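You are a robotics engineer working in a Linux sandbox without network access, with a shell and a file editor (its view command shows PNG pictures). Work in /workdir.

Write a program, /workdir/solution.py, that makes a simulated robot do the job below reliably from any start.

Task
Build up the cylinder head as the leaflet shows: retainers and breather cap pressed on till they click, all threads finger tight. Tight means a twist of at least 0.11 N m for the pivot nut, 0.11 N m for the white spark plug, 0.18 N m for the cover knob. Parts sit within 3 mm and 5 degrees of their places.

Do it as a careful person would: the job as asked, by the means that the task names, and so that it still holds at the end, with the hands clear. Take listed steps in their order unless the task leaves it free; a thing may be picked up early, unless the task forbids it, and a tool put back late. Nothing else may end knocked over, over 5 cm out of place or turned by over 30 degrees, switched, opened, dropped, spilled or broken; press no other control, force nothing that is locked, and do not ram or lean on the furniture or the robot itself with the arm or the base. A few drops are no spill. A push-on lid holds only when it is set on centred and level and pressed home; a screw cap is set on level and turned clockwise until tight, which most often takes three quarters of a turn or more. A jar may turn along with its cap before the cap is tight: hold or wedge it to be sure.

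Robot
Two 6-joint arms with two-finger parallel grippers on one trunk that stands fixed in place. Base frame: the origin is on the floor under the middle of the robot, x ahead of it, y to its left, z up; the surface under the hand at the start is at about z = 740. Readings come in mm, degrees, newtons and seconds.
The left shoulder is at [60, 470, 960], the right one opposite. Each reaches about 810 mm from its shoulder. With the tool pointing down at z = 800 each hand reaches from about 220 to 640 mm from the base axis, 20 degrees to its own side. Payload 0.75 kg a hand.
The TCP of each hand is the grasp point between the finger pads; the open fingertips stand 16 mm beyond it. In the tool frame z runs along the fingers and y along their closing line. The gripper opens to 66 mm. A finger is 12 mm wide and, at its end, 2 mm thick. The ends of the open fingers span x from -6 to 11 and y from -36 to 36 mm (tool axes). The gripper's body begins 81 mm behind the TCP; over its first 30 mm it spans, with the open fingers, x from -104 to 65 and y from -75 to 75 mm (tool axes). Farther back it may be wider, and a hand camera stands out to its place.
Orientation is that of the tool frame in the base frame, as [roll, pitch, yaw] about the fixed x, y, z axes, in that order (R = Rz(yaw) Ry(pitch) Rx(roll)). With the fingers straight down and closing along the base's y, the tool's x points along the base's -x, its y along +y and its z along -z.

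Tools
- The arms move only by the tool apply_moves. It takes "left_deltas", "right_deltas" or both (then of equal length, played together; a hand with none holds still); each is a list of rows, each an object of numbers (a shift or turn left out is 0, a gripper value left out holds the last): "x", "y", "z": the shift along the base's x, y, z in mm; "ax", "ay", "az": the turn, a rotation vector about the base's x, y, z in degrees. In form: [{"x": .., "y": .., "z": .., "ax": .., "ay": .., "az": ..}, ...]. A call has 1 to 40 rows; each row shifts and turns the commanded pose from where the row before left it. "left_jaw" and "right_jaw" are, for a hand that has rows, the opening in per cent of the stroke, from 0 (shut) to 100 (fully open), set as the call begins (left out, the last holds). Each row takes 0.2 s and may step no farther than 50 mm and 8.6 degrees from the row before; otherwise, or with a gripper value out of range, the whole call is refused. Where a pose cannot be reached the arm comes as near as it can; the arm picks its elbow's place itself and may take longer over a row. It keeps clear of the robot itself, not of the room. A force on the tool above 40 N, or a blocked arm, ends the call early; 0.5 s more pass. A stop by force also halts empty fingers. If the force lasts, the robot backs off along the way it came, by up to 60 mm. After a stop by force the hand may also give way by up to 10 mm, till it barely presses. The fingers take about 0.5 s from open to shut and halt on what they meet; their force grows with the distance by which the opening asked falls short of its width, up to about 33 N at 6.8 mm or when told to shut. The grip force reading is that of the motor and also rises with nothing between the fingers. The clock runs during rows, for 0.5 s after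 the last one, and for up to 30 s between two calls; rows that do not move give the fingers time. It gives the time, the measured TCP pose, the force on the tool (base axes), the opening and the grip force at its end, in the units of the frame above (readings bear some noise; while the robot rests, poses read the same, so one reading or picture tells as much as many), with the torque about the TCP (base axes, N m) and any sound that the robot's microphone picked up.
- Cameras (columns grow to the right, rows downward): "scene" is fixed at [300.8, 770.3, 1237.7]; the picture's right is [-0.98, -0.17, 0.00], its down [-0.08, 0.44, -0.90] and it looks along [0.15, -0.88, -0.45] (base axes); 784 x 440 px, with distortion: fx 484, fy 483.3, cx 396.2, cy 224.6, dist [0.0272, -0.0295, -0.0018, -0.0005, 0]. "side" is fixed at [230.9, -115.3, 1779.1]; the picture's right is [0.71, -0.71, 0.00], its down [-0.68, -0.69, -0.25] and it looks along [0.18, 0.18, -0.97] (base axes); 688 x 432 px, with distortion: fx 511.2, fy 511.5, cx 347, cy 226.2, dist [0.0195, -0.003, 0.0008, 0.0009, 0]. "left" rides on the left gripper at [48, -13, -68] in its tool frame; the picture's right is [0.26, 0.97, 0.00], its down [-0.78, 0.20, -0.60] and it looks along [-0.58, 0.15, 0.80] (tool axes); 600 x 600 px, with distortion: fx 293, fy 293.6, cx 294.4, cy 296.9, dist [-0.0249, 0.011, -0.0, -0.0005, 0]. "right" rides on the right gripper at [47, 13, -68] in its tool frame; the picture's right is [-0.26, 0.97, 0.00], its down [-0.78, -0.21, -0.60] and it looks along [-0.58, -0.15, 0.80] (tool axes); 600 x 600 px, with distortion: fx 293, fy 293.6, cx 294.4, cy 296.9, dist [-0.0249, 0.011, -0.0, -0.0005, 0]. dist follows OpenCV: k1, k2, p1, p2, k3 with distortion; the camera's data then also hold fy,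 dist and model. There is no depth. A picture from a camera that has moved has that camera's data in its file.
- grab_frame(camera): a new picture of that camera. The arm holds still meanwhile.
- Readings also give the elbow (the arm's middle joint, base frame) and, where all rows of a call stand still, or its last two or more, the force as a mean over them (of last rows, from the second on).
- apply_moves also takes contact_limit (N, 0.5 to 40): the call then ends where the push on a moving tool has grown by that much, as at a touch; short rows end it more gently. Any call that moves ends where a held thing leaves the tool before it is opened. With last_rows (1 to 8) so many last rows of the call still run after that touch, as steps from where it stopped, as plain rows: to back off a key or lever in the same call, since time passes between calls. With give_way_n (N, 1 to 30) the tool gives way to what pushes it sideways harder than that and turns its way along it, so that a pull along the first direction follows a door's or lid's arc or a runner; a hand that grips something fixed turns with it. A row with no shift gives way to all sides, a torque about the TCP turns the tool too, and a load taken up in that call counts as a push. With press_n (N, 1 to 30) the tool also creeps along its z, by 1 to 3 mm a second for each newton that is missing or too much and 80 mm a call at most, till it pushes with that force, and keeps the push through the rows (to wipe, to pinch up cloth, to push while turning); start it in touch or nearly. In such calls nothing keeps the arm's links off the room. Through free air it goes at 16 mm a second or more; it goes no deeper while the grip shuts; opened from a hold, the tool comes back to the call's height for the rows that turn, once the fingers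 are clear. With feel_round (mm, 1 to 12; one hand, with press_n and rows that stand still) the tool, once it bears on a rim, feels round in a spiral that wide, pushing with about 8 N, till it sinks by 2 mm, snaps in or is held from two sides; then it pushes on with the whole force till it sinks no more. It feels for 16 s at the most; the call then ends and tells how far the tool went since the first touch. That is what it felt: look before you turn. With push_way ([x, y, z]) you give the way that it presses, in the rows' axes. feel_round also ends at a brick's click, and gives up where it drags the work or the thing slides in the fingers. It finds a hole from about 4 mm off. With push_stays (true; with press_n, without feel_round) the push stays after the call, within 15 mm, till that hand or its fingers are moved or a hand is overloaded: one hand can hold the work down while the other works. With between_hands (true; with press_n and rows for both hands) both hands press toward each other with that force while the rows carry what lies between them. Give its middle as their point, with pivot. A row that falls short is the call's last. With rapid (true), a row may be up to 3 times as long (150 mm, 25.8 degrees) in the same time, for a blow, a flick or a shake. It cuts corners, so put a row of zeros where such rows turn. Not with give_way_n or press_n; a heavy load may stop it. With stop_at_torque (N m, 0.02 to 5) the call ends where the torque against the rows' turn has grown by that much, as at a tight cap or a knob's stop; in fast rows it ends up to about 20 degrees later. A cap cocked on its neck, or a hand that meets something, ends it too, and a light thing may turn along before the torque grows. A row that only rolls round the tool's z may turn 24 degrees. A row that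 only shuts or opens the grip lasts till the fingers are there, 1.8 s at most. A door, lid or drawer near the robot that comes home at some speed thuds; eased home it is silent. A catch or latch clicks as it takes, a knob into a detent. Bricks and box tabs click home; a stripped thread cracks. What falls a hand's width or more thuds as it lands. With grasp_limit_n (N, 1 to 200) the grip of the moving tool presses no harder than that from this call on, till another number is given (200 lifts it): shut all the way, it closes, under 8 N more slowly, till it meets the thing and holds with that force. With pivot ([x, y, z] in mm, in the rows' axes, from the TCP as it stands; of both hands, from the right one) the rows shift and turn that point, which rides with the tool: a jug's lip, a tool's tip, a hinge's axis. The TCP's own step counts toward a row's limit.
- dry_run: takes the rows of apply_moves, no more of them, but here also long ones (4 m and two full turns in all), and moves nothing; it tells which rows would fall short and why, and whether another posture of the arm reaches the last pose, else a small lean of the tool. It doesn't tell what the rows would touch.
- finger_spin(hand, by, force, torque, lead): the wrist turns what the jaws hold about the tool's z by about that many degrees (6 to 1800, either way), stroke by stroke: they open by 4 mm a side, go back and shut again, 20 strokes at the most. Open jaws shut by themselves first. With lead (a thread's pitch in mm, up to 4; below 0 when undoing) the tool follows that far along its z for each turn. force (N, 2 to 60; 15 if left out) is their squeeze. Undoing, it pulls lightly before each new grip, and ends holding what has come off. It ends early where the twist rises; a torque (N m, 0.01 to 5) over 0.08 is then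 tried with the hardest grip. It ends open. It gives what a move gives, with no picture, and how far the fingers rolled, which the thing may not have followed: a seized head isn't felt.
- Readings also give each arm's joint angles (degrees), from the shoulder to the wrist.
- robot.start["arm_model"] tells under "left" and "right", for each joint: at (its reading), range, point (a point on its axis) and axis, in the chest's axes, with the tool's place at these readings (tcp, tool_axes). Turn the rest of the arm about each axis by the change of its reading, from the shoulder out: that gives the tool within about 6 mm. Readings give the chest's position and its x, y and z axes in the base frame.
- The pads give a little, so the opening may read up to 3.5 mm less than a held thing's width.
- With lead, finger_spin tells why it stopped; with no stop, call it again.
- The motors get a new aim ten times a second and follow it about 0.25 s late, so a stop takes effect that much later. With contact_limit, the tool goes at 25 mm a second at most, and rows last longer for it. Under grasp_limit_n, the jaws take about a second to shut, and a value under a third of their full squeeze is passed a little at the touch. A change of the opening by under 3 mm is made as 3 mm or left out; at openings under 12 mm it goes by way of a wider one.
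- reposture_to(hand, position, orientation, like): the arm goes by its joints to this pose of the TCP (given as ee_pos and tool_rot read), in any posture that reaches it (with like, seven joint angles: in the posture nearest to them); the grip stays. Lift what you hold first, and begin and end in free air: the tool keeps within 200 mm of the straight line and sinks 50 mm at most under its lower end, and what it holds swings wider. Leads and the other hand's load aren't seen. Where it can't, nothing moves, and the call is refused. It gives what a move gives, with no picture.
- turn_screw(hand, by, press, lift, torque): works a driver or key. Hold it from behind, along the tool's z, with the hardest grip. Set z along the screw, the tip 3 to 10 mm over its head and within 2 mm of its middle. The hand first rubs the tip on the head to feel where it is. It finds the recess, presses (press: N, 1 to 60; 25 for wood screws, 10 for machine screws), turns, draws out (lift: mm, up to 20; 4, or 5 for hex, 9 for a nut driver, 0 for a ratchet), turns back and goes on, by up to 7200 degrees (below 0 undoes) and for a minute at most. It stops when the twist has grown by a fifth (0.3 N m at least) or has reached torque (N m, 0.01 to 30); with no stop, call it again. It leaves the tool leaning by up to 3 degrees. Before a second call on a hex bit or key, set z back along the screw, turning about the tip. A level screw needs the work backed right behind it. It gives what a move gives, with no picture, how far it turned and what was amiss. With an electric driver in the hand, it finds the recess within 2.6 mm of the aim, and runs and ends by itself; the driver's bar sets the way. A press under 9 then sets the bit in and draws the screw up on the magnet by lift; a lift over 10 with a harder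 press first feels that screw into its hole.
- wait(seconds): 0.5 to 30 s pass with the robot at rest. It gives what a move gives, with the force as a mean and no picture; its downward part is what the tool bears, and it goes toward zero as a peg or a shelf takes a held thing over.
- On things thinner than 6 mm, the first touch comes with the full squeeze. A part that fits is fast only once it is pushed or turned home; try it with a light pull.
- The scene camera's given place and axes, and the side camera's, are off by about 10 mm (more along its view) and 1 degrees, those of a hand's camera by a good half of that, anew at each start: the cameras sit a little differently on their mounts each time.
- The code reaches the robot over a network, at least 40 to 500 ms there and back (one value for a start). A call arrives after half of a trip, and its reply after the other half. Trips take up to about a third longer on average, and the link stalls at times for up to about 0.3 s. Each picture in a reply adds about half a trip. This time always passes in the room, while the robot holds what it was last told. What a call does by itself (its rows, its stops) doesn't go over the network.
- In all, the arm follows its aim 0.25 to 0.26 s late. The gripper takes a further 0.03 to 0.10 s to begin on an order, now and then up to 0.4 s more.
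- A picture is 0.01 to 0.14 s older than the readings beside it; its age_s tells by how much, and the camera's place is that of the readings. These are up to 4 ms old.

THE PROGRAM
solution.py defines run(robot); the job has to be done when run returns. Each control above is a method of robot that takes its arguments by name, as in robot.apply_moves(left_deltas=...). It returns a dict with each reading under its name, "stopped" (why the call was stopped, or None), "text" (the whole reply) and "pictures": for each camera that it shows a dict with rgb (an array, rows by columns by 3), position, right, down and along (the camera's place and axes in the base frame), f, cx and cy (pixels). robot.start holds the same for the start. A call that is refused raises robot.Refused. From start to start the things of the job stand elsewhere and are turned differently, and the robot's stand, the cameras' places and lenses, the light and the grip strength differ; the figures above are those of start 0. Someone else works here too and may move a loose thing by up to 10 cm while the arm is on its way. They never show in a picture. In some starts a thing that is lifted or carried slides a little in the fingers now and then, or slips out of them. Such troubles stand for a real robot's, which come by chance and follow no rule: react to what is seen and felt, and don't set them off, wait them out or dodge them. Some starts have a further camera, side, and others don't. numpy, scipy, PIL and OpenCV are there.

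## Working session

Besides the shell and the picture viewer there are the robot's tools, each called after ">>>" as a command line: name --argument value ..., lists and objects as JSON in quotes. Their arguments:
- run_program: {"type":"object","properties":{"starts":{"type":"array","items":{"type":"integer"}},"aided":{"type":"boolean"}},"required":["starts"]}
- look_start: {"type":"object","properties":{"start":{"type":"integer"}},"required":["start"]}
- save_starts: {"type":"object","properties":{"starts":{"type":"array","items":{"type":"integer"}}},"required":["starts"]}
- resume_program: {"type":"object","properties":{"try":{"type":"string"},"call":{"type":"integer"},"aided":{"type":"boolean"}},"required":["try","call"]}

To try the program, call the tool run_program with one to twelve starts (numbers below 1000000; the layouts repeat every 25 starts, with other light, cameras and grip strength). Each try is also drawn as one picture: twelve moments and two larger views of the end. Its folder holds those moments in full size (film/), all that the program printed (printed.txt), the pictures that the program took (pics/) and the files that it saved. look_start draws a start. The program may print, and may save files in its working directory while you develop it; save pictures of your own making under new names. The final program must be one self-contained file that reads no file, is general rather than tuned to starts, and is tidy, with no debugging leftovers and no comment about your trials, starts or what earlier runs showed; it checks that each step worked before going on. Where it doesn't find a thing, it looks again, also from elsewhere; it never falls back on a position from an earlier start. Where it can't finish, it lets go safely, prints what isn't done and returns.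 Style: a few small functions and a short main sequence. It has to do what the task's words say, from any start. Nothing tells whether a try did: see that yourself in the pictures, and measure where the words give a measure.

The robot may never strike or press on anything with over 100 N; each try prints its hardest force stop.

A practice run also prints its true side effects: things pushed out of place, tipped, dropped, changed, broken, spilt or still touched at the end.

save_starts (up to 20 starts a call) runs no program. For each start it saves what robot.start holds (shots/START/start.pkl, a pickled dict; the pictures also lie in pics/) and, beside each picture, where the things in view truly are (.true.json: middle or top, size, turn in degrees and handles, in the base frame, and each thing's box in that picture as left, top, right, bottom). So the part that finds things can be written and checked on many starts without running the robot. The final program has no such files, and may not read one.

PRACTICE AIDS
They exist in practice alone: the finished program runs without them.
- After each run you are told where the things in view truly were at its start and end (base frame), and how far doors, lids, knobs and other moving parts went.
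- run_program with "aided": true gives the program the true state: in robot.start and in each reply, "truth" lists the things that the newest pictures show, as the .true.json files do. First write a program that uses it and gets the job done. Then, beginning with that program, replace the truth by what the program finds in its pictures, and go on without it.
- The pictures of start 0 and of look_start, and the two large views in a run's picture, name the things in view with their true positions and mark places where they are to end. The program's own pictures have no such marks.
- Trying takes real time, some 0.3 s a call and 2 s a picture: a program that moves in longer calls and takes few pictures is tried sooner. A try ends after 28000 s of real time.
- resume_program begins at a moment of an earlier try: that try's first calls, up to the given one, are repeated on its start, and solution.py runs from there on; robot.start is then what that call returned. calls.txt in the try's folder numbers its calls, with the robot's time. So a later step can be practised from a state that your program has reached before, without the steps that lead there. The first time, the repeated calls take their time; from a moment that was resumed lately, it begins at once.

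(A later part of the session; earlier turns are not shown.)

```bash
cd /workdir; cat src/kin.py src/parts.py src/arm.py
```

```text
from world import *

# ---------------------------------------------------------------- the arms' build

UPPER, FORE, HAND, BEND = 305.86, 300.0, 199.7, 11.236
LIMITS = np.array([(-170, 170), (-100, 66), (16, 170), (-165, 165), (10, 121), (-170, 170)])
DOWN = np.diag([-1.0, 1, -1])
STROKE = 66.0
FINGER_TIP = np.array([(-1.32, -0.1, 14.7), (8.43, 0.04, 15), (8.28, 1.9, 15), (-1.3, 1.9, 14.7)])
FINGER_ROOT = np.array([(-13.83, 3.4, -20), (15.03, 3.85, -20), (15.3, 17.28, -20), (-13.8, 17.3, -20)])


def forward(q):
    """The tool's pose, from the shoulder, at these joint angles."""
    waist = turn(q[0] * Z)
    fore = waist @ turn((q[1] + q[2]) * Y)
    tool = fore @ turn(q[3] * Z) @ turn(q[4] * Y) @ turn(q[5] * Z)
    return pose(UPPER * waist @ turn((q[1] + BEND) * Y) @ Z + FORE * fore @ Z + HAND * tool @ Z, tool)


def inverse(tool):
    """Joint angles for poses from the shoulder; beyond reach the elbow is dead straight, which is past its limit."""
    x, y, z = np.moveaxis(tool[..., :3, 3] - HAND * tool[..., :3, 2], -1, 0)
    elbow = np.arccos(np.clip((x * x + y * y + z * z - UPPER ** 2 - FORE ** 2) / (2 * UPPER * FORE), -1, 1))
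    waist, upper = np.arctan2(y, x), np.arctan2(np.hypot(x, y), z) - np.arctan2(FORE * np.sin(elbow), UPPER + FORE * np.cos(elbow))
    m = Rotation.from_euler("yz", np.stack([upper + elbow, waist], -1)).inv().as_matrix() @ tool[..., :3, :3]
    wrist = np.arctan2(m[..., 1, 2], m[..., 0, 2]), np.arccos(m[..., 2, 2].clip(-1, 1)), np.arctan2(m[..., 2, 1], -m[..., 2, 0])
    return np.degrees(np.stack([waist, upper, elbow, *wrist], -1)) + (0, -BEND, BEND, 0, 0, 0)


def allowed(q, margin=0):
    margin = margin * np.array([1, 0.5, 1, 1, 1, 1])
    return ((LIMITS[:, 0] + margin < q) & (q < LIMITS[:, 1] - margin)).all(-1)


def fingers(gap, length=1.0, margin=0.0):
    """Corners of both fingers; `length` 1 reaches 35 mm back from the tips."""
    corners = np.vstack([FINGER_TIP, FINGER_TIP + length * (FINGER_ROOT - FINGER_TIP)])
    corners = corners + margin * np.array([(-1, -1, 1), (1, -1, 1), (1, 1, 1), (-1, 1, 1)] * 2)
    return [(corners + gap / 2 * Y) * (1, s, 1) for s in (1, -1)]


def finger_outline(gap):
    pairs = ((0, 4), (0, 1), (2, 6))
    return Shape([], lines=[finger[[a, b]] for finger in fingers(gap, 0.9) for a, b in pairs], step=1.0)


class Calibration:
    """Kalman filter of what one arm's readings leave out.

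    State: the work's place and turn (4), the camera's seat (6), steady (6) and passing (6) joint errors.
    """

    PRIOR = np.r_[25, 25, 3, 3, 5, 5, 8, 0.7, 0.7, 0.7, 1.5, 1, 1, 3, 2.5, 4, np.zeros(6)]
    PLAY = np.array([0.1, 0.12, 0.12, 0.25, 0.25, 0.3])

    def __init__(self, work, mount):
        self.work, self.mount, self.q = work, mount, None
        self.state, self.spread = np.zeros(22), np.diag(self.PRIOR ** 2)

    def base(self, state=None):
        """The shoulder's pose in the work frame."""
        s = self.state if state is None else state
        return inv(self.work @ pose(s[:3], turn(s[3] * Z)))

    def offset(self, state=None):
        s = self.state if state is None else state
        return s[10:16] + s[16:]

    def tool(self, q, state=None):
        return self.base(state) @ forward(q + self.offset(state))

    def seat(self, state=None):
        return self.mount @ nudge((self.state if state is None else state)[4:10])

    def travel(self, q):
        """The passing errors fade as the joints move."""
        way = 1e3 if self.q is None else np.abs(q - self.q) + 0.1 * np.abs(q - self.q).max()
        keep = np.r_[np.ones(16), np.exp(-(way + 0.3) / 12) * np.ones(6)]
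        self.q, self.state = q, self.state * keep
        self.spread = keep[:, None] * self.spread * keep + np.diag((1 - keep ** 2) * np.r_[np.zeros(16), self.PLAY] ** 2)

    def follow(self, motion):
        """The board has made this motion."""
        self.work = inv(self.base()) @ motion @ self.base() @ self.work

    def loosen(self, mm):
        """The board may have shifted by about that much."""
        self.spread = self.spread + np.diag(np.r_[mm, mm, 0, mm / 4, np.zeros(18)] ** 2)

    def learn(self, picture, shape, frame_of, least=0.65):
        """Correct the state from a shape that stands at frame_of(state) before the camera; gives the share of it that was found."""
        root = np.linalg.cholesky(self.spread + 1e-9 * np.eye(22))
        views, x = [(picture, shape)], np.zeros(22)

        def place(x):
            return [frame_of(self.state + root @ x)]

        found = list(linearise(views, place, x))
        if not found or len(found[0][1]) < 40:
            return None
        doubt = np.median(norm(found[0][4], axis=(1, 2)))
        for attempt in range(4 if doubt > 4 else 1):
            if doubt > 4:
                x = search(views, place, x, np.geomspace(doubt, 3, int(doubt ** 0.4) + 7), attempt)
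            x, information, share = fit(views, place, x, (7, 4, 2, 2))
            if share > least:
                break
        self.debug = doubt, x @ x, len(found[0][1])  # dev
        if share > least:
            self.state, self.spread = self.state + root @ x, root @ inv(information) @ root.T
        return share
from kin import *

# ---------------------------------------------------------------- the parts
# A part's frame has its origin in the middle of its underside.

UPRIGHT, FLIPPED, LYING, ON_EDGE = (turn(degrees * X) for degrees in (0, 180, 90, -90))
Grip = namedtuple("Grip", "frame width fee")


@dataclass(eq=False)
class Kind:
    name: str
    pieces: list            # corners and colour of each convex piece
    rims: list
    rests: list             # the ways it may come to lie
    grips: list
    clear: float            # heights over its place: clear of all on the head,
    entry: float            # about to enter,
    loose: float = 0        # resting loosely,
    drops: tuple = (0,)     # and how far above that it may be let go
    lean: float = 54        # of the hand, at the most, when it goes in
    topple: float = 0       # tilt from which it falls back to rest
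    turns: int = 24         # how often in a full turn it looks the same
    reversible: bool = False
    coiled: bool = False    # only its outline tells its pose
    weight: float = 0       # height of its centre of mass over its middle
    click: tuple = None     # height of its top and the fingers' gap, for pressing it on
    thread: tuple = None    # pitch, and height and width of where the fingers turn it

    def __post_init__(self):
        solids, self.tints = [corners for corners, _ in self.pieces], np.array([tint for _, tint in self.pieces])
        low, high = np.vstack(solids).min(0), np.vstack(solids).max(0)
        self.middle, self.size, self.breadth = (low + high) / 2, norm(high - low), min(high - low)
        self.shape = Shape(solids, self.rims, step=1 + (self.size > 120))
        self.shape.rows[:, 12] *= not self.coiled
        self.sketch = Shape(solids, self.rims, step=min(self.size, 2.5 * self.breadth + 15) / 12)
        corners = self.shape.corners[ConvexHull(self.shape.corners).vertices]
        self.hull = np.vstack([self.sketch.skin[:, :3], corners[::1 + (self.turns > 6)]])
        self.long = X if self.turns < 3 else Z

    def alike(self, frame):
        """The poses that can't be told from this one."""
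        ends = [frame, frame @ about(self.middle, 180 * X)][:1 + self.reversible]
        return np.array([end @ pose(rotation=turn(360 * k / self.turns * Z)) for end in ends for k in range(self.turns)])

    def nearest(self, frame, other):
        """Of the poses that can't be told from this one, that which is turned most like the other."""
        frame = min(self.alike(frame), key=lambda like: norm((like - other)[:3, :3]))
        return frame @ pose(rotation=turn(turn_vector(inv(frame) @ other) * Z * (self.turns > 6)))


def hexagon(across, bottom, top):
    return post(across / 3 ** 0.5, bottom, top, sides=6)


def lathe(*profile):
    return np.vstack([ring(radius, z) for radius, z in profile])


def bore(radius, top):
    return [ring(radius, top), ring(radius, 0)[::-1]]


def band(outer, inner, top):
    """A flat loop as convex pieces."""
    pairs = zip(outer, inner, np.roll(outer, 1, 0), np.roll(inner, 1, 0))
    return [prism(np.array(corners), top) for corners in pairs]


def grips(middle, width, headings=(0,), roll=0, fee=0):
    """The fingers close along the y of a grip's frame."""
    return [Grip(pose(middle, turn(roll * X) @ turn(heading * Z)), width, fee) for heading in headings]


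SPRING = Kind("valve spring", [(lathe((8.5, 0), (9.5, 1), (9.5, 20), (8.5, 21)), BLUE)], bore(7.5, 21), [UPRIGHT, LYING],
              grips((0, 0, 15), 19) + grips((0, 0, 10.5), 21, roll=90, fee=12), clear=35, entry=35, topple=24, reversible=True, coiled=True)
RETAINER = Kind("spring retainer", [(post(10.2, 0, 6.7), BLACK)], bore(4.1, 6.7), [UPRIGHT, LYING],
                grips((0, 0, 6.3), 20), clear=12, entry=12, loose=1, topple=44, reversible=True, click=(7.5, 12.5))
ROD = Kind("push rod", [(lathe((1, 0), (2.6, 0.8), (3.5, 2.5), (3.5, 91.5), (2.6, 93.2), (1, 94)), STEEL)], [], [LYING],
           grips((0, 0, 85), 6.5), clear=62, entry=62, lean=72, reversible=True)
ROCKER = Kind("rocker arm", [(prism(np.vstack([ring(5.4, 0, (-21.8, 0)), ring(7.7, 0, (23.5, 0))]), 10), STEEL),
                             (prism(np.vstack([ring(8.5, 0), ring(5, 0, (-12, 0), 4), ring(5, 0, (12, 0), 4)]), 10), STEEL),
                             (lathe((5.5, 10), (4.1, 12.2), (1.5, 13.3)) + 24 * X, STEEL)],
              [*bore(4.5, 10), ring(5.6, 10, (24, 0))], [UPRIGHT, LYING, ON_EDGE],
              grips((2, 0, 6.5), 16.4, (0, 180)) + grips((4, 0, 5), 10, (0, 180), roll=90)
              + grips((-19, 0, 6), 11.4, (0, 180), fee=8) + grips((21, 0, 6), 15.2, (0, 180), fee=8), clear=23, entry=23, topple=46, turns=1)
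NUT = Kind("pivot nut", [(hexagon(13.6, 1.2, 12.6), YELLOW), (post(8.3, 0, 1.2), YELLOW)], bore(4.3, 12.6), [UPRIGHT, FLIPPED, LYING],
           grips((0, 0, 8.5), 13.5) + grips((0, 0, 7), 15.7, (30,), fee=8), clear=13.5, entry=13.5, loose=8, topple=22, turns=6,
           thread=(1.25, 8.8, 13.5))
PLUG = Kind("spark plug", [(post(6.7, 1, 17.5), STEEL), (post(9.2, 17.5, 25.4), STEEL), (hexagon(20.9, 25.4, 35.3), STEEL),
                           (lathe((6, 35.3), (5.4, 69.5)), WHITE), (post(2, 69.5, 77), STEEL)], [], [turn(95 * X)],
            grips((0, 0, 44), 11.5, (0, 15, 30, 45)) + grips((0, 0, 60), 11, (0, 15, 30, 45), fee=6) + grips((0, 0, 10), 13.2, (0, 15, 30, 45), fee=6),
            clear=20, entry=20, loose=3.6, lean=100, turns=6, weight=-10, thread=(1.25, 31, 21))
GASKET = Kind("gasket", [(piece, CORK) for piece in band(plate((98, 94), 18, 0), plate((80, 76), 9, 0), 4)], [], [UPRIGHT],
              [grip for x, y, heading in ((-40.5, 38.5, 45), (-27, 42.5, 0), (0, 42.5, 0), (27, 42.5, 0), (40.5, 38.5, -45), (44.5, 0, 90))
               for grip in grips((x, y, 6.3), 9, (heading, heading + 180))], clear=58, entry=18, drops=(7, 9, 12, 16), turns=2)
COVER = Kind("rocker cover", [(prism(plate((87, 82.2), 11.7, 3), 53.5), RED), (prism(plate((98, 94), 17.6, 0), 3), RED),
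                              (prism(plate((65, 35.5), 8.5, 53.5, (6.5, 0)), 65), RED)],
             [ring(3.2, 65), ring(4.6, 65, (28, 0))], [UPRIGHT], grips((0, 0, 60.5), 35, (0, 180)), clear=54, entry=7, turns=1)
KNOB = Kind("cover knob", [(post(13.3, 65, 76), BLACK), (post(6, 59.5, 65), STEEL), (post(2.6, 0, 59.5), STEEL)], [], [turn(82 * X)],
            grips((0, 0, 69.5), 26) + grips((0, 0, 48), 5.2, fee=6), clear=62, entry=62, loose=6, lean=100, weight=12, thread=(1.0, 70, 26))
CAP = Kind("breather cap", [(lathe((8.8, 9.3), (8.8, 21.3), (6.6, 24)), YELLOW), (lathe((3.3, 0), (4.2, 1.5), (4.2, 9.3)), STEEL)], [],
           [LYING], grips((0, 0, 16), 17.5) + grips((0, 0, 12), 24, roll=90, fee=12), clear=12, entry=12, loose=0.8, lean=100, weight=4, click=(24, 0))


@dataclass(eq=False)
class Part:
    kind: Kind
    goal: np.ndarray
    pose: np.ndarray = None     # None while it isn't known
    last_seen: np.ndarray = None
    perched: bool = False       # in a holder or on the head, not lying on the ground
    placed: bool = False
    done: bool = False
    fixture: bool = False

    def solids(self):
        return [] if self.pose is None or self.fixture else moved(self.kind.shape.solids, self.pose)

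    def bodies(self):
        return [] if self.pose is None or self.fixture else [apply(self.pose, corners) for corners in self.kind.shape.bodies]

    def middle(self):
        return apply(self.pose, self.kind.middle)

    def on_table(self):
        return apply(self.pose, self.kind.hull)[:, 2].min() < 3 - BOARD_THICK

    def lose(self):
        self.last_seen = self.last_seen if self.pose is None else self.middle()
        self.pose, self.perched, self.placed = None, False, False


def parts_list():
    """In the leaflet's order."""
    pairs = [(SPRING, -4, 96), (RETAINER, -4, 118.5), (ROD, 42, 38), (ROCKER, 18, 128.5), (NUT, 18, 138.6)]
    singles = [(PLUG, -54.2, 81.4), (GASKET, 18, 98), (COVER, 18, 102), (KNOB, 18, 110), (CAP, 46, 157.7)]
    parts = [Part(kind, pose((x, y, z))) for kind, x, z in pairs for y in SIDES]
    for part, y in zip((part for part in parts if part.kind is ROD), (150, 200)):
        part.pose, part.perched = pose((80.3, y, 0)), True
    return parts + [Part(kind, pose((x, 0, z))) for kind, x, z in singles]
from find import *

# ---------------------------------------------------------------- moving and looking

SLACK = np.array([0.22, 0.6, 0.42, 0.08, 0.05, 0.17])
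STIFFNESS = np.array([43, 265, 227, 10, 37, 10])
JOG = np.array([0, 0, 0, 0, 0, 3])  # a brief roll makes the arm take up the smallest of steps
PAD = np.array([3.5, 0, 10])


class Setback(Exception):
    """A step went otherwise than planned."""


def sag(q):
    return np.array([0, -norm(forward(q)[:2, 3]) / 445, -0.6 * np.sin(np.radians(q[1] + q[2])), 0, 0, 0])


def slab(profile, half_width):
    return np.array([(x, y, z) for x, z in profile for y in (-half_width, half_width)], float)


HOUSING = Shape([slab([(-19, -81), (19, -81), (-19, -106), (19, -106)], 76),
                 slab([(19, -84), (54, -81), (65, -92), (54, -103), (19, -100)], 26),
                 slab([(-32, -100), (32, -100), (-32, -225), (32, -225)], 32),
                 slab([(-32, -122), (-102, -104), (-120, -132), (-32, -160)], 27)], step=9)
BODY = np.vstack([HOUSING.corners, HOUSING.rows[:, :3], HOUSING.skin[HOUSING.skin[:, 5] > -0.5, :3]])
FINGER_RINGS = np.array([fingers(0, length)[0][4:] for length in (0, 0.15, 0.3, 0.5, 0.75, 1, 1.3, 1.6, 1.9, 2.2)])
FINGER = np.vstack([*FINGER_RINGS, *(FINGER_RINGS + np.roll(FINGER_RINGS, 1, 1)) / 2])


def finger_points(gap):
    """Points all over both fingers, tips first, for one gap or for each of several."""
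    one = FINGER + np.multiply.outer(gap, [Y / 2])
    return np.stack([one, one * (1, -1, 1)], -2).reshape(*np.shape(gap), -1, 3)


def away(tool):
    """The steepest way up that passes between the fingers."""
    return unit(Z - tool[2, 1] * tool[:3, 1])


def raised(q, rise):
    """Joints with the wrist that much higher, and drawn in where the reach ends."""
    tool = forward(q)
    wrist = tool[:3, 3] - HAND * tool[:3, 2] + rise * Z
    out = norm(wrist[:2])
    wrist[:2] *= min(out - 0.25 * rise, np.sqrt(max(590 ** 2 - wrist[2] ** 2, 0))) / out
    high = inverse(pose(wrist + HAND * tool[:3, 2], tool[:3, :3]))
    return np.r_[high[:3], q[3], np.clip(q[4] + (q - high)[1:3].sum() * (abs(q[3]) < 45), *LIMITS[4]), q[5]]


def rows_needed(first, last):
    """How many even steps of the joints keep each step of the tool within a row's limits."""
    marks = [forward(q) for q in np.linspace(first, last, 7)]
    ways = [inv(a) @ b for a, b in zip(marks, marks[1:])]
    return max(np.abs(last - first).sum() / 14, *(6 * max(norm(way[:3, 3]) / 38, norm(turn_vector(way)) / 6.8) for way in ways))


class Arm:
    """One arm and its camera. Poses are in the work frame; `hold` is that of the held part in the tool's."""

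    def __init__(self, robot, side):
        self.robot, self.side, start = robot, side, robot.start
        self.shoulder = np.round(np.add(start["chest position"], start["arm_model"][side]["point"][1]))
        self.held, self.parked, self.clicks, self.whim = None, False, 0, np.zeros(6)
        self.read(start)
        self.aim, self.bias, self.command = self.q, np.zeros(6), None
        self.mount = inv(pose(self.shoulder) @ forward(self.q)) @ Picture(start["pictures"][side]).pose

    def set_out(self, work, scene):
        self.scene, self.cal = scene, Calibration(pose(-self.shoulder) @ work, self.mount)
        self.anchor()
        self.look(fit_fingers=True)

    def read(self, reply):
        roll, pitch, yaw = reply[self.side + "_tool_rot"]
        q = inverse(pose(reply[self.side + "_ee_pos"] - self.shoulder, turn(yaw * Z) @ turn(pitch * Y) @ turn(roll * X)))
        told = np.array(reply[self.side + "_joint angles"])[[0, 1, 3, 4, 5, 6]]
        told = told * ((-1, 1, 1, -1, 1, -1) if self.side == "left" else 1)
        self.q = told if np.abs(q - told).max() > 0.5 else q
        self.gap, self.reply = reply[self.side + "_finger_gap"], reply
        self.listen(reply)

    def listen(self, reply):
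        heard = str(reply.get("heard"))
        self.clicks += heard.count("snap") + heard.count("click") - heard.count("pop")

    @property
    def tool(self):
        return self.cal.tool(self.q)

    @property
    def load(self):
        """The pose of the held part."""
        return self.tool @ self.hold

    def joints(self, tools):
        """The readings at which the tool truly has these poses."""
        return inverse(inv(self.cal.base()) @ tools) - self.cal.offset()

    def call(self, name, **arguments):
        try:
            self.read(getattr(self.robot, name)(**arguments))
        except self.robot.Refused as refusal:
            raise Setback(str(refusal)) from None
        return self.reply["stopped"]

    def anchor(self):
        """Moves are relative to a commanded pose that no reading shows; this sets it to a known one."""
        self.aim, self.command = self.q, forward(self.q + sag(self.q) + self.bias)
        turns = Rotation.from_matrix(self.command[:3, :3]).as_euler("xyz", degrees=True)
        self.call("reposture_to", hand=self.side, position=list(self.command[:3, 3] + self.shoulder),
                  orientation=list(turns), like=self.reply[self.side + "_joint angles"])

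    def move(self, path, pace=1.0, pause=0, rest=1, jaw=None, push=np.zeros(6), learn=0.4, **options):
        """Run through joint targets, leading each joint by its friction's slack, and at last by `push`.

        The share `learn` of what the joints then fall short is put down to sag and not to a touch.
        """
        start, here, aims = self.q, self.q, [self.aim]
        for n, q in enumerate(path):
            q = q + push * (n == len(path) - 1)
            first, last = aims[-1], q + np.sign(q - here) * (np.abs(q - here) > 0.04) * SLACK
            count = int(rows_needed(first, last) / pace) + 1
            aims += [first + (last - first) * (k + 1) / count for k in range(count)]
            here = q
        if len(path) and np.abs(aims[-1] - aims[-2]).max() < 2 and learn:
            aims.insert(-1, aims[-1] + JOG)
        poses = [self.command] + [forward(q + sag(q) + self.bias) for q in aims[1:]]
        steps = [np.r_[(b - a)[:3, 3], turn_vector(b @ inv(a))] for a, b in zip(poses, poses[1:])]
        rows = [{}] * pause + [dict(zip(("x", "y", "z", "ax", "ay", "az"), map(float, row))) for row in steps] + [{}] * rest
        if jaw is not None:
            options[self.side + "_jaw"] = float(np.clip(100 * jaw / STROKE, 0, 100))
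        if pace > 1:
            options["rapid"] = True
        for k in range(0, len(rows), 40):
            if stop := self.call("apply_moves", **{self.side + "_deltas": rows[k:k + 40]}, **options):
                self.anchor()
                raise Setback(stop)
        self.aim, self.command = aims[-1], poses[-1]
        stirred = np.where(np.abs(self.q - start) > 0.05, 1, 0.5)
        self.bias = np.clip(self.bias + learn * stirred * np.clip(here - self.q, -1, 1), -1, 1)

    def grip(self, gap):
        self.move([], rest=3, jaw=gap, learn=0)

    def relax(self):
        """Stop pressing on whatever the hand touches."""
        if (np.abs(self.aim - self.q) - SLACK).max() > 0.3:
            self.move([self.q], learn=0)

    def lean_on(self, force, point):
        """How far each joint must be aimed beyond its place for a point of the tool to push with this force."""
        here = apply(self.tool, point)
        levers = [(apply(self.cal.tool(self.q + np.degrees(1e-3) * e), point) - here) for e in np.eye(6)]
        return np.degrees(np.array(levers) @ force / STIFFNESS)

    def steer(self, goal, point=PAD, leeway=1.0):
        """Joint targets that bring a point of the tool to its place, sparing the large, sticky joints."""
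        def miss(q):
            tool = self.cal.tool(q)
            return np.r_[apply(tool, point) - apply(goal, point), turn_vector(tool @ inv(goal))] / (0.2, 0.2, leeway / 2, 0.6, 0.6, 0.6)

        exact, options = self.through([goal], point)[0], []
        rate = np.transpose([(miss(exact + 0.1 * e) - miss(exact)) * 10 for e in np.eye(6)])
        for large in itertools.product((False, True), repeat=3):
            free = np.r_[large, True, True, True]
            q = np.where(free, exact, self.q)
            q[free] -= np.linalg.solve(rate[:, free].T @ rate[:, free] + np.eye(free.sum()) / 4, rate[:, free].T @ rate @ (q - exact))
            options.append((norm(rate @ (q - exact)) ** 2 + free @ (5, 2, 8, 0, 0, 0), q))
        return min(options, key=lambda option: option[0])[1]

    def through(self, tools, point=PAD):
        """Joint targets for these poses; where a joint ends or would swing round, the tool leans a little about the point."""
        def miss(q):
            now = self.cal.tool(q)
            return np.r_[apply(now - tool, point), turn_vector(now @ inv(tool)), (q - path[-1]) / 25]

        path = [self.q.clip(*LIMITS.T)]
        for tool, q in zip(tools, self.joints(np.array(tools))):
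            if not allowed(q) or np.abs(q - path[-1]).max() > 50:
                q = least_squares(miss, path[-1], bounds=LIMITS.T, max_nfev=30).x
                if norm(miss(q)[:6]) > 6:
                    raise Setback("a pose is out of reach")
            path.append(q)
        return np.array(path[1:])

    def line(self, goal):
        """Joint targets along the straight way to a pose."""
        start = self.tool
        shift, spin = (goal - start)[:3, 3], turn_vector(goal @ inv(start))
        count = int(max(norm(shift) / 20, norm(spin) / 6)) + 1
        return self.through([pose(start[:3, 3] + t * shift, turn(t * spin) @ start[:3, :3]) for t in np.arange(1, count + 1) / count])

    def rise(self, height):
        """Up from the work, making sure that the hand does get there."""
        goal = lifted(self.tool, height, Z if self.held else away(self.tool))
        for _ in range(3):
            self.move(self.line(goal) if allowed(self.joints(goal)) else [raised(self.q, height)], learn=0)
            if (goal - self.tool)[2, 3] < 8:
                return
        raise Setback("the hand does not come free")

    def travel(self, goal, jaw=None):
        """Go to joint angles by the lowest way that keeps clear of the room."""
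        points = np.vstack([BODY, finger_points(round(self.gap)), finger_points(round(jaw or self.gap))])
        if self.held:
            points = np.vstack([points, apply(self.hold, self.held.kind.hull)])
        solids = self.scene.obstacles(self.held)

        def room(q):
            return depth_outside(solids, apply(self.cal.tool(q), points)).min()

        if room(self.q) < 5:
            self.rise(40)
        need = max(1, min(22, room(self.q) - 3, room(goal) - 3))
        for up, down in sorted(itertools.product((0, 40, 80, 130, 190, 260), repeat=2), key=sum):
            path = [raised(self.q, up)] * (up > 0) + [raised(goal, down)] * (down > 0) + [goal]
            legs = zip([self.q] + path, path)
            if all(room(a + t * (b - a)) > need for a, b in legs for t in np.linspace(0, 1, int(np.abs(b - a).max() / 2) + 2)):
                return self.move(path, jaw=jaw, rest=2, learn=0.2)
        raise Setback("there is no free way")

    def park(self):
        self.travel(np.array([-10 * np.sign(self.shoulder[1]), -25, 125, 0, 70, 0]))
        self.parked = True

    def snap(self):
        reply = self.robot.grab_frame(camera=self.side)
        picture = Picture(reply["pictures"][self.side])
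        self.listen(reply)
        q = inverse(pose(-self.shoulder) @ picture.pose @ inv(self.mount))
        if np.abs(q - self.q).max() < 2:
            self.q = q
        self.cal.travel(self.q)
        return picture

    def look(self, part=None, fit_fingers=False):
        """A picture for seeing that part; its pose is fitted to the fixtures in it."""
        picture, cal = self.snap(), self.cal
        if fit_fingers:
            cal.learn(picture, finger_outline(self.gap), lambda s: inv(cal.seat(s)), 0.82)
        hand = [faces(finger) for finger in fingers(self.gap, 2.2, 0.5)]
        load = moved(self.held.kind.shape.solids, self.hold) if self.held else []
        others = moved(self.scene.part_solids(self.held), inv(self.tool))
        picture.blind = moved(hand + load + others, inv(cal.seat()))
        cal.loosen(0.1)
        picture.share = cal.learn(picture, self.scene.fixtures, lambda s: inv(cal.tool(self.q, s) @ cal.seat(s)))
        if picture.share is not None and picture.share < 0.5:
            before = cal.spread
            cal.loosen(8)
            picture.share = cal.learn(picture, self.scene.fixtures, lambda s: inv(cal.tool(self.q, s) @ cal.seat(s)), 0.72)
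            cal.spread = cal.spread if picture.share > 0.72 else before
        picture.pose, picture.fingers = self.tool @ cal.seat(), moved(hand, self.tool)
        self.scene.screen(picture, part)
        note("look", self, picture, part)  # dev
        return picture
```

```bash
cd /workdir; cat src/find.py
```

```text
from parts import *

# ---------------------------------------------------------------- finding things

BOARD_COLOUR = np.float32([0.5, 0.72, 0.637])
SHEET = pose((0, 0, -BOARD_THICK), np.c_[-Y, (0.5, 0, 0.866), (-0.866, 0, 0.5)])
SHEET_REDS = np.vstack([ring(9, 0, (-36, 66), 8), ring(8, 0, (83, 147), 8), ring(16, 0, (121, 55), 12)])
SHEET_EDGES = Shape([prism(plate((420, 300), 0, -2, (0, 152)), 0)], [plate((69, 67), 0, 0, (121, 48))], step=4)
STAND = np.vstack([apply(SHEET, SHEET_EDGES.corners), plate((1, 440), 0, -BOARD_THICK, (190, 0))])


def depth_map(picture, solids):
    """For each pixel its ray, and how deep in the picture that meets one of the solids."""
    height, width = picture.rgb.shape[:2]
    grid = np.float32(np.mgrid[1.5:width:4, 1.5:height:4].T)
    matrix = np.vstack([np.c_[np.diag(picture.focal), picture.centre], Z])
    flat = cv2.undistortPoints(grid.reshape(-1, 1, 2), matrix, picture.dist)[:, 0]
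    rays = np.c_[flat, np.ones(len(flat))] @ picture.pose[:3, :3].T
    depth = np.min([entry(solid, picture.pose[:3, 3], rays) for solid in solids] + [np.full(len(rays), 3000)], 0)
    return (cv2.resize(np.float32(a).reshape(*grid.shape[:2], -1), (width, height)) for a in (rays, depth))


def ground(picture, rays):
    """Masks of the pixels that should show bare board and bare table."""
    eye = picture.pose[:3, 3]
    reach = [(eye[2] - z) / np.maximum(-rays[..., 2], 1e-3) for z in (0, -BOARD_THICK)]
    top, low = ((np.abs(eye[:2] + rays[..., :2] * t[..., None] - BOARD_MIDDLE) - np.divide(BOARD_SIZE, 2)).max(2) for t in reach)
    free = cv2.erode(np.uint8(picture.depth > reach[0] - 1), np.ones((3, 3))) > 0
    return free & (top < -1), free & (top > 1) & (low > 1) & (low < 170) & (eye[0] + rays[..., 0] * reach[1] > -215)


def log_colour(picture, board):
    """Colour in logarithms, balanced on the board's green."""
    rgb = cv2.GaussianBlur(np.float32(picture.rgb), (0, 0), 1) + 4
    green = rgb[..., 1] > 1.2 * rgb[..., 0]
    green &= board if (green & board).sum() > 500 else green
    return np.log(rgb * BOARD_COLOUR / (np.median(rgb[green], 0) if green.any() else 150 * BOARD_COLOUR))


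def study(picture, solids):
    """Note, for each pixel, how far off the known things are and how much it looks like each of the parts' colours."""
    rays, picture.depth = depth_map(picture, solids + picture.fingers)
    board, table = ground(picture, rays)
    colour = log_colour(picture, board)
    red, blue = colour[..., 0] - colour[..., 1], colour[..., 2] - colour[..., 1]
    odd = colour - board[..., None] * np.log(BOARD_COLOUR)
    off_hue = np.hypot(odd[..., 0] - odd[..., 1], odd[..., 2] - odd[..., 1])
    bare, light = board | table, 0
    for blur, spread in ((75, 1.0), (37, 0.3), (25, 0.15)):
        weight = np.float32(bare * np.exp(-(off_hue / 0.12) ** 2 - ((odd[..., 1] - light) / spread) ** 2))
        total, count = (cv2.blur(cv2.blur(a, (blur, blur)), (blur, blur)) for a in (weight * odd[..., 1], weight))
        light = (total + 0.01 * light) / (count + 0.01)
    shade = colour[..., 1] - light
    glare = board & (unit(rays)[..., 2] < -0.93) & (np.hypot(red, blue) < 0.17) & (shade < 0.25)
    maps = [cv2.dilate((blue - 0.17) / 0.1, np.ones((3, 3))), np.minimum((-blue - 0.3) / 0.12, (0.27 - red) / 0.07),
            np.min([(red - 0.19) / 0.06, (0.45 - red) / 0.06, (-blue - 0.18) / 0.08], 0), (red - 0.42) / 0.2,
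            np.where(glare & (shade > -0.75), 0.4, bare * np.minimum((-shade - 0.65) / 0.25, (0.28 - np.abs(red - 0.03)) / 0.08)),
            bare * np.minimum((shade - np.where(board, -0.2, 0.03)) / 0.1, (0.22 - np.hypot(red, blue)) / 0.08)]
    unusual = np.maximum(off_hue / 0.12, np.abs(odd[..., 1] - light) / 0.17) - 1
    maps.append(bare * np.maximum(np.minimum(unusual, -np.max(maps[YELLOW:BLACK], 0)), -0.6))
    picture.tints = np.clip(maps, -1, 1).astype(np.float16)
    picture.tints[:WHITE, picture.rgb.min(2) > 235] = 0


def hide(picture, solids):
    """Take what these solids cover out of a studied picture."""
    _, depth = depth_map(picture, solids)
    covered = cv2.dilate(np.uint8(depth < picture.depth), np.ones((3, 3))) > 0
    picture.depth = np.minimum(picture.depth, depth)
    picture.tints[:, covered] = np.minimum(picture.tints[:, covered], 0)


def spot(picture, points):
    """Pixels of points in the camera's frame, their rows and columns, and whether nothing known hides them."""
    uv = picture.pixels(points)
    u, v = (np.clip(np.rint(uv[..., k]).astype(int), 0, picture.rgb.shape[1 - k] - 1) for k in (0, 1))
    inside = (np.abs(uv[..., 0] - u) < 1) & (np.abs(uv[..., 1] - v) < 1) & (points[..., 2] > 15)
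    return uv, v, u, inside & (points[..., 2] < picture.depth[v, u] + 4)


def find_leaflet(pictures):
    """The pose of the leaflet's foot, from its red drawings; None where they don't show."""
    frames = np.array([pose((x, y, 0), turn(yaw * Z)) for x in range(140, 271, 10) for y in range(-200, 201, 10) for yaw in range(-18, 19, 3)])
    score = 0
    for picture in pictures:
        _, v, u, seen = spot(picture, apply_each(inv(picture.pose) @ frames @ SHEET, SHEET_REDS))
        score = score + (seen * np.float32(picture.tints[RED, v, u])).mean(1)

    def place(x):
        return frames[score.argmax()] @ nudge((8 * x[0], 8 * x[1], 0, 0, 0, 3 * x[2]))

    x, _, _ = fit([(p, SHEET_EDGES) for p in pictures], lambda x: [inv(p.pose) @ place(x) @ SHEET for p in pictures], np.zeros(3), (14, 8, 4))
    return place(x) if score.max() > 0.4 else None


def resting(kind, places, turns):
    """Poses with the part's middle over each place, set down on what is there, and by how much each would rock."""
    frames = np.tile(np.eye(4), (len(places), 1, 1))
    frames[:, :3, :3] = turns
    frames[:, :3, 3] = np.c_[places, np.zeros(len(places))] - turns @ kind.middle
    points = apply_each(frames, kind.hull)
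    gap = points[..., 2] - floor_height(points)
    frames[:, 2, 3] -= gap.min(1)
    gap -= gap.min(1, keepdims=True)
    lever = points[..., :2] - apply_each(frames, kind.middle + [kind.weight * Z])[..., :2]
    rock = np.max([np.where(lever @ way[:2] > -1, gap, 99).min(1) for way in ring(1, 0, sides=6)], 0)
    return frames, rock


def settled(kind, frame):
    """The pose into which a part falls from this one, on flat ground."""
    up = frame[2, :3]
    ups = [(like[:3, :3] @ rest[2]) for like in kind.alike(np.eye(4)) for rest in kind.rests]
    near = max(ups, key=lambda other: other @ up)
    rotation = frame[:3, :3] @ turn(unit(np.cross(near, up)) * angle(near, up))
    return resting(kind, apply(frame, kind.middle)[None, :2], rotation[None])[0][0]


def likeness(picture, kind, frames, blur):
    """For each pose the evidence in a picture, from -1 to 1, and how much of the part would show."""
    views, skin, rows = inv(picture.pose) @ frames, kind.sketch.skin, kind.sketch.rows
    eyes = inv(views)[:, :3, 3]

    def facing(points, normals):
        return eyes @ normals.T - (points * normals).sum(1)

    def mean(values, weights):
        return np.bincount(n, values * weights, len(frames)) / (np.bincount(n, weights, len(frames)) + 1e-9)

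    area = facing(skin[:, :3], skin[:, 3:6])
    n, k = np.nonzero(area > 0)
    _, v, u, seen = spot(picture, apply_each(views, skin[:, :3])[n, k])
    colour, shown = (mean(seen * a, area[n, k]) for a in (picture.tints[kind.tints[skin[k, 6].astype(int)], v, u], 1))
    f1, f2 = (facing(rows[:, :3], rows[:, i:i + 3]) > 0 for i in (6, 9))
    n, k = np.nonzero((f1 != f2) | (f1 & (rows[:, 12] != Shape.SMOOTH)))
    points, ways = np.einsum("nij,nkj->kni", views[n, :3, :3], rows[k, :6].reshape(-1, 2, 3))
    uv, _, _, seen = spot(picture, points + views[n, :3, 3])
    miss = picture.misfit(uv, picture.pixels(points + ways + views[n, :3, 3]) - uv)
    scale = 1.5 + blur * picture.focal[0] / views[n, 2, 3].clip(30)
    return (colour + mean(seen * (1 - 2 * np.minimum(miss / scale, 1)), rows[k, 13])) / 2, shown


def evidence(pictures, kind, frames, blur):
    """Mean likeness over the pictures, in which the nearer count more."""
    total, weight = 0, 0.4
    for picture in pictures:
        near = 150 / np.maximum(norm(frames[:, :3, 3] - picture.pose[:3, 3], axis=1), 120)
        like, shown = likeness(picture, kind, frames, blur)
        total, weight = total + near * like, weight + near * shown
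    return total / weight


def sightings(pictures, kind, middle, reach):
    """Places round a middle where, seen from above, the colours lie as the part's would; best first."""
    grid = np.dstack(np.meshgrid(*[np.arange(m - r, m + r + 1, 2.0) for m, r in zip(middle, reach)], indexing="ij"))
    points = np.dstack([grid, floor_height(grid) + min(kind.breadth / 2.5, 30)])
    total, count = 0, 0.4
    for picture in pictures:
        _, v, u, seen = spot(picture, apply(inv(picture.pose), points))
        total, count = total + seen * np.float32(picture.tints[:, v, u]), count + seen
    votes, skin, half, score = np.float32(total / count), kind.shape.skin, int(kind.size / 4) + 1, -1
    for yaw in range(0, 360, 15):
        cells = np.rint((skin[:, :3] - kind.middle) @ (turn(yaw * Z) @ kind.rests[0])[:2].T / 2).astype(int) + half
        stamps = np.zeros((len(votes), 2 * half + 1, 2 * half + 1), np.float32)
        stamps[kind.tints[skin[:, 6].astype(int)], cells[:, 0], cells[:, 1]] = 1
        score = np.maximum(score, sum(cv2.filter2D(votes[k], -1, stamps[k] / stamps.sum(), borderType=cv2.BORDER_CONSTANT) for k in set(kind.tints)))
    peaks = (score >= cv2.dilate(score, np.ones((9, 9)))) & (score > 0.03)
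    found = []
    for place in grid[peaks][np.argsort(-score[peaks])]:
        if all(norm(place - other) > kind.size / 6 + 10 for other in found):
            found.append(place)
    return found


def best_views(pictures, point, count=3):
    def worth(picture):
        points = apply(inv(picture.pose), point + ring(12, 3, sides=8))
        return spot(picture, points)[3].mean() / norm(points[0])

    return [picture for picture in sorted(pictures, key=worth, reverse=True)[:count] if worth(picture) > 0]


def climb(pictures, kind, places, turns, blurs, keep):
    """Random hill climbing from each of these poses, of which fewer go on at each stage."""
    rng, propped = np.random.default_rng(0), 25 if kind.size > 45 else 7
    for blur, count in zip(blurs, keep):
        tries = max(5, 200 // len(places))
        kin = np.repeat(np.arange(len(places)), tries)
        shake = blur * rng.normal(size=(len(kin), 5)) * rng.choice((0, 0.3, 1), (len(kin), 5))
        shake[::tries] = 0
        places, turns = places[kin] + 0.7 * shake[:, :2], Rotation.from_rotvec(shake[:, 2:] * 3 / kind.size) * turns[kin]
        frames, rock = resting(kind, places, turns.as_matrix())
        usual = np.abs(frames[:, 2, 2] - kind.rests[0][2, 2]) < 0.4
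        score = evidence(pictures, kind, frames, blur) - np.minimum(rock / (propped + 10 * blur), 3 / propped) + 0.04 * usual
        best = score.reshape(-1, tries).argmax(1) + np.arange(0, len(kin), tries)
        best = best[np.argsort(-score[best])[:count]]
        places, turns = places[best], turns[best]
    return score[best[0]], frames[best[0]]


def match(pictures, kind, place):
    """The evidence for the part lying about there, and its likeliest pose."""
    pictures = best_views(pictures, np.r_[place, floor_height(place) + 5])
    leans = (0, 0.35, -0.35) if np.ptp(floor_height(place + ring(kind.size / 2, 0)[:, :2])) else (0,)
    turns = Rotation.from_matrix([turn(yaw * Z) @ turn(np.degrees(lean) * np.cross(Z, rest @ kind.long) + 0) @ rest
                                  for rest in kind.rests for lean in leans for yaw in range(0, 360, 20)])
    places = np.tile(place, (len(turns), 1))
    score, frame = climb(pictures, kind, places, turns, np.geomspace(2 + kind.size / 25, 1, 6), (40, 24, 12, 6, 3, 1))
    return compare(pictures, kind, frame) if score > -0.1 else (score, frame)


def compare(pictures, kind, frame):
    """The likeliest of a pose and those that look much like it: end for end, or rolled over."""
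    if kind in (COVER, GASKET):
        changes = [turn(yaw * Z) for yaw in range(0, 360, 90)]
    else:
        rolls = range(0, 360, 90) if kind.turns < 3 else range(0, 360 // kind.turns, 20)
        changes = [turn(flip * Y) @ turn(roll * kind.long) for flip in (0, 180) for roll in rolls]
    shifts = np.outer(np.array([0, -1, 1]) * min(kind.size / 6, 10), frame[:3, :3] @ kind.long)
    places = np.repeat(apply(frame, kind.middle) + shifts, len(changes), 0)[:, :2]
    turns = Rotation.from_matrix(np.tile(frame[:3, :3] @ changes, (len(shifts), 1, 1)))
    return climb(pictures, kind, places, turns, (2.5, 2, 1.4, 1, 0.6), (12, 6, 3, 2, 1))


def filled(picture):
    """A picture that shows only the springs, as solid blots."""
    colour, blots = log_colour(picture, False), np.zeros_like(picture.rgb)
    blue = cv2.morphologyEx(np.uint8(colour[..., 2] - colour[..., 1] > 0.2), cv2.MORPH_OPEN, np.ones((2, 2)))
    for outline in cv2.findContours(cv2.morphologyEx(blue, cv2.MORPH_CLOSE, np.ones((9, 9))), cv2.RETR_EXTERNAL, cv2.CHAIN_APPROX_SIMPLE)[0]:
        cv2.fillConvexPoly(blots, cv2.convexHull(outline), (200, 200, 200))
    return picture.repainted(blots)


def refit(kind, frame, pictures, spread, axes=None, wide=False):
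    """A pose near `frame` fitted to the pictures' edges, and the share of them that were found.

    How large the part seems tells little of how far off it is, so its scale is left free.
    """
    middle = pose(kind.middle)
    axes = pose(apply(frame, kind.middle)) if axes is None else axes
    views, x = [(filled(picture) if kind.coiled else picture, kind.shape) for picture in pictures], np.zeros(7)

    def at(x):
        return axes @ nudge(x[:6] * spread) @ inv(axes) @ frame

    def place(x):
        scaled = at(x) @ middle @ pose(rotation=np.eye(3) * (1 + x[6] * min(0.05, 1.5 / kind.size))) @ inv(middle)
        return [inv(picture.pose) @ scaled for picture in pictures]

    if wide:
        x = search(views, place, x, np.geomspace(25, 3, 9))
    x, _, share = fit(views, place, x, (8, 5, 3, 2))
    return kind.nearest(at(x), frame), share


def track(kind, frame, picture, spread, leeway, usual=0.75, axes=None):
    """Like refit; but where less than the usual share is found, the part may have shifted by the leeway. Tells whether it has."""
    near = refit(kind, frame, [picture], spread, axes)
    far = refit(kind, frame, [picture], leeway, axes, wide=True) if near[1] < usual - 0.1 else near
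    return (*far, True) if far[1] > max(near[1] + 0.1, 0.5) else (*near, False)


def polish(kind, frame, pictures):
    """Fit a resting part closely; one that stands on flat ground is set dead level."""
    axis = frame[:3, 2]
    up = Z * np.sign(axis[2])
    level = angle(axis, up) < 14 and (kind is GASKET or not np.ptp(floor_height(apply(frame, kind.hull))))
    if level:
        frame = about(apply(frame, kind.middle), unit(np.cross(axis, up)) * angle(axis, up)) @ frame
    for _ in range(2):
        frame = resting(kind, apply(frame, kind.middle)[None, :2], frame[None, :3, :3])[0][0]
        frame, _ = refit(kind, frame, pictures, (2, 2, 0.1, 0.05, 0.05, 8) if level else (2, 2, 0.3, 3, 3, 5))
    if kind.turns > 6 and not level:
        frame = frame @ pose(rotation=turn(bearing(frame[2, :2]) * Z))
    return frame


def overlap(a, b):
    """Whether two (kind, pose) take up the same room."""
    return any((depth_outside(moved(k1.shape.solids, f1), apply(f2, k2.sketch.skin[:, :3])) < 2).mean() > 0.25
               for (k1, f1), (k2, f2) in ((a, b), (b, a)))


def allot(leads, wanted):
    """Of the (evidence, kind, pose) leads those that fit together best, at most as many of each kind as are wanted."""
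    if not leads:
        return []
    rows = [[lead[1] is kind for lead in leads] for kind in wanted]
    clashes = [np.isin(np.arange(len(leads)), pair) for pair in itertools.combinations(range(len(leads)), 2)
               if overlap(leads[pair[0]][1:], leads[pair[1]][1:])]
    limits = LinearConstraint(np.array(rows + clashes, float), 0, [*wanted.values()] + [1] * len(clashes))
    worth = [score * kind.size ** 0.25 for score, kind, _ in leads]
    chosen = milp(-np.array(worth), constraints=limits, integrality=1, bounds=(0, 1)).x > 0.5
    return sorted(itertools.compress(leads, chosen), key=lambda lead: -lead[0])


class Scene:
    """What stands where, as far as it is known."""

    GROUPS = [COVER], [GASKET], [SPRING, NUT, CAP], [KNOB, PLUG, ROCKER, RETAINER, ROD]
    LOOKALIKES = {NUT: CAP, RETAINER: KNOB}

    def __init__(self, deck):
        self.fixtures, self.parts, self.refuted = fixtures(), parts_list(), []
        self.tub, self.deck, self.stand = TUB, deck, STAND * (1, 1.6, 1) + 170 * X
        self.home, self.leaflet_found = np.eye(4), False    # home: where the board stood at first

    @property
    def furniture(self):
        return [faces(corners) for corners in (TABLE, self.tub, self.deck)]

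    @property
    def leaflet(self):
        return faces(self.stand)

    def follow(self, motion):
        """The board has made this motion; what touches the table has stayed behind."""
        back = inv(motion)
        self.home, self.refuted = back @ self.home, []
        self.tub, self.deck, self.stand = (apply(back, corners) for corners in (self.tub, self.deck, self.stand))
        for part in self.parts:
            if part.pose is not None and part.on_table():
                part.pose = settled(part.kind, back @ part.pose)

    def relief(self, *but):
        bodies = [body for part in self.parts if part not in but for body in part.bodies()]
        return Relief([*self.fixtures.bodies, self.tub, self.deck, self.stand, *bodies])

    def part_solids(self, *but):
        return [solid for part in self.parts if part not in but for solid in part.solids()]

    def obstacles(self, *but):
        return [*self.fixtures.solids, *self.furniture, self.leaflet, *self.part_solids(*but)]

    def screen(self, picture, part):
        """Note in a picture all that may hide this part."""
        picture.blind = moved(picture.fingers + self.obstacles(part), inv(picture.pose))

    def take_in(self, cover):
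        """Once the cover is on, the cameras go by it, and what goes into it follows it."""
        self.fixtures, cover.fixture = fixtures(cover.bodies(), [apply(cover.pose, rim) for rim in cover.kind.rims]), True
        for part in self.parts[self.parts.index(cover) + 1:]:
            part.goal = pose((cover.pose @ inv(cover.goal) @ part.goal)[:3, 3])

    def place_leaflet(self, pictures):
        for picture in pictures:
            picture.blind = moved(picture.fingers + self.fixtures.solids, inv(picture.pose))
            study(picture, self.fixtures.solids + self.furniture)
        found = find_leaflet(pictures)
        if found is not None:
            self.stand, self.leaflet_found = apply(found, STAND), True

    def leads(self, kind, pictures, places, least):
        """Evidence, kind and pose for each place at which such a part may lie."""
        for place in places:
            score, frame = match(pictures, kind, place)
            doubts = sum(other is kind and norm(apply(frame, kind.middle) - where) < 15 for other, where in self.refuted)
            doubts += self.leaflet_found and depth_outside([self.leaflet], apply(frame, kind.hull)).min() < -7
            if score > least:
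                yield score * 0.3 ** doubts, kind, frame

    def locate(self, parts, pictures, middle=(20, 0), reach=(240, 450), hints=(), least=0.02):
        """Look for these parts in the pictures; one that isn't there is left without a pose."""
        for part in parts:
            part.lose()
        for picture in pictures:
            study(picture, [*self.fixtures.solids, *self.furniture, self.leaflet])
            hide(picture, self.part_solids())
            self.screen(picture, None)
        for group in self.GROUPS:
            wanted, leads = Counter(part.kind for part in parts if part.kind in group), []
            for kind, count in wanted.items():
                places = sightings(pictures, kind, middle, reach)[:2 if hints else 4 + count]
                leads += self.leads(kind, pictures, [*hints, *places], least)
            for score, kind, frame in allot(leads, wanted):
                part = next(part for part in parts if part.kind is kind and part.pose is None)
                part.pose = polish(kind, frame, best_views(pictures, apply(frame, kind.middle)))
                part.score = score  # dev
                for picture in pictures:
                    hide(picture, part.solids())

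    def shows(self, part, picture, frame, share):
        """Whether a fit that found this share of the edges is borne out by the picture's colours and clearer edges."""
        study(picture, self.obstacles(part))
        like, shown = likeness(picture, part.kind, frame[None], 1)
        return share + 2 * like[0] / max(shown[0], 0.1) > 0.5

    def confirm(self, part, picture):
        """Check in a close picture that the part is where it was believed to be, and how it lies."""
        kind, place = part.kind, part.middle()
        if part.perched:
            part.pose, share, _ = track(kind, part.pose, picture, (1, 1, 0.3, 1, 1, 3), (5, 5, 4, 8, 8, 15))
            if not self.shows(part, picture, part.pose, share):
                part.lose()
        else:
            rivals = {other: other.pose for other in self.parts if other.kind is self.LOOKALIKES.get(kind) and not other.perched}
            self.locate([part, *rivals], [picture], place[:2], [20 + kind.size / 2] * 2, [place[:2]], least=0.12)
            for other, former in rivals.items():
                other.pose = other.pose if part.pose is None and other.pose is not None else former
        if part.pose is None:
            self.refuted.append((kind, place))
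        return part.pose is not None
```

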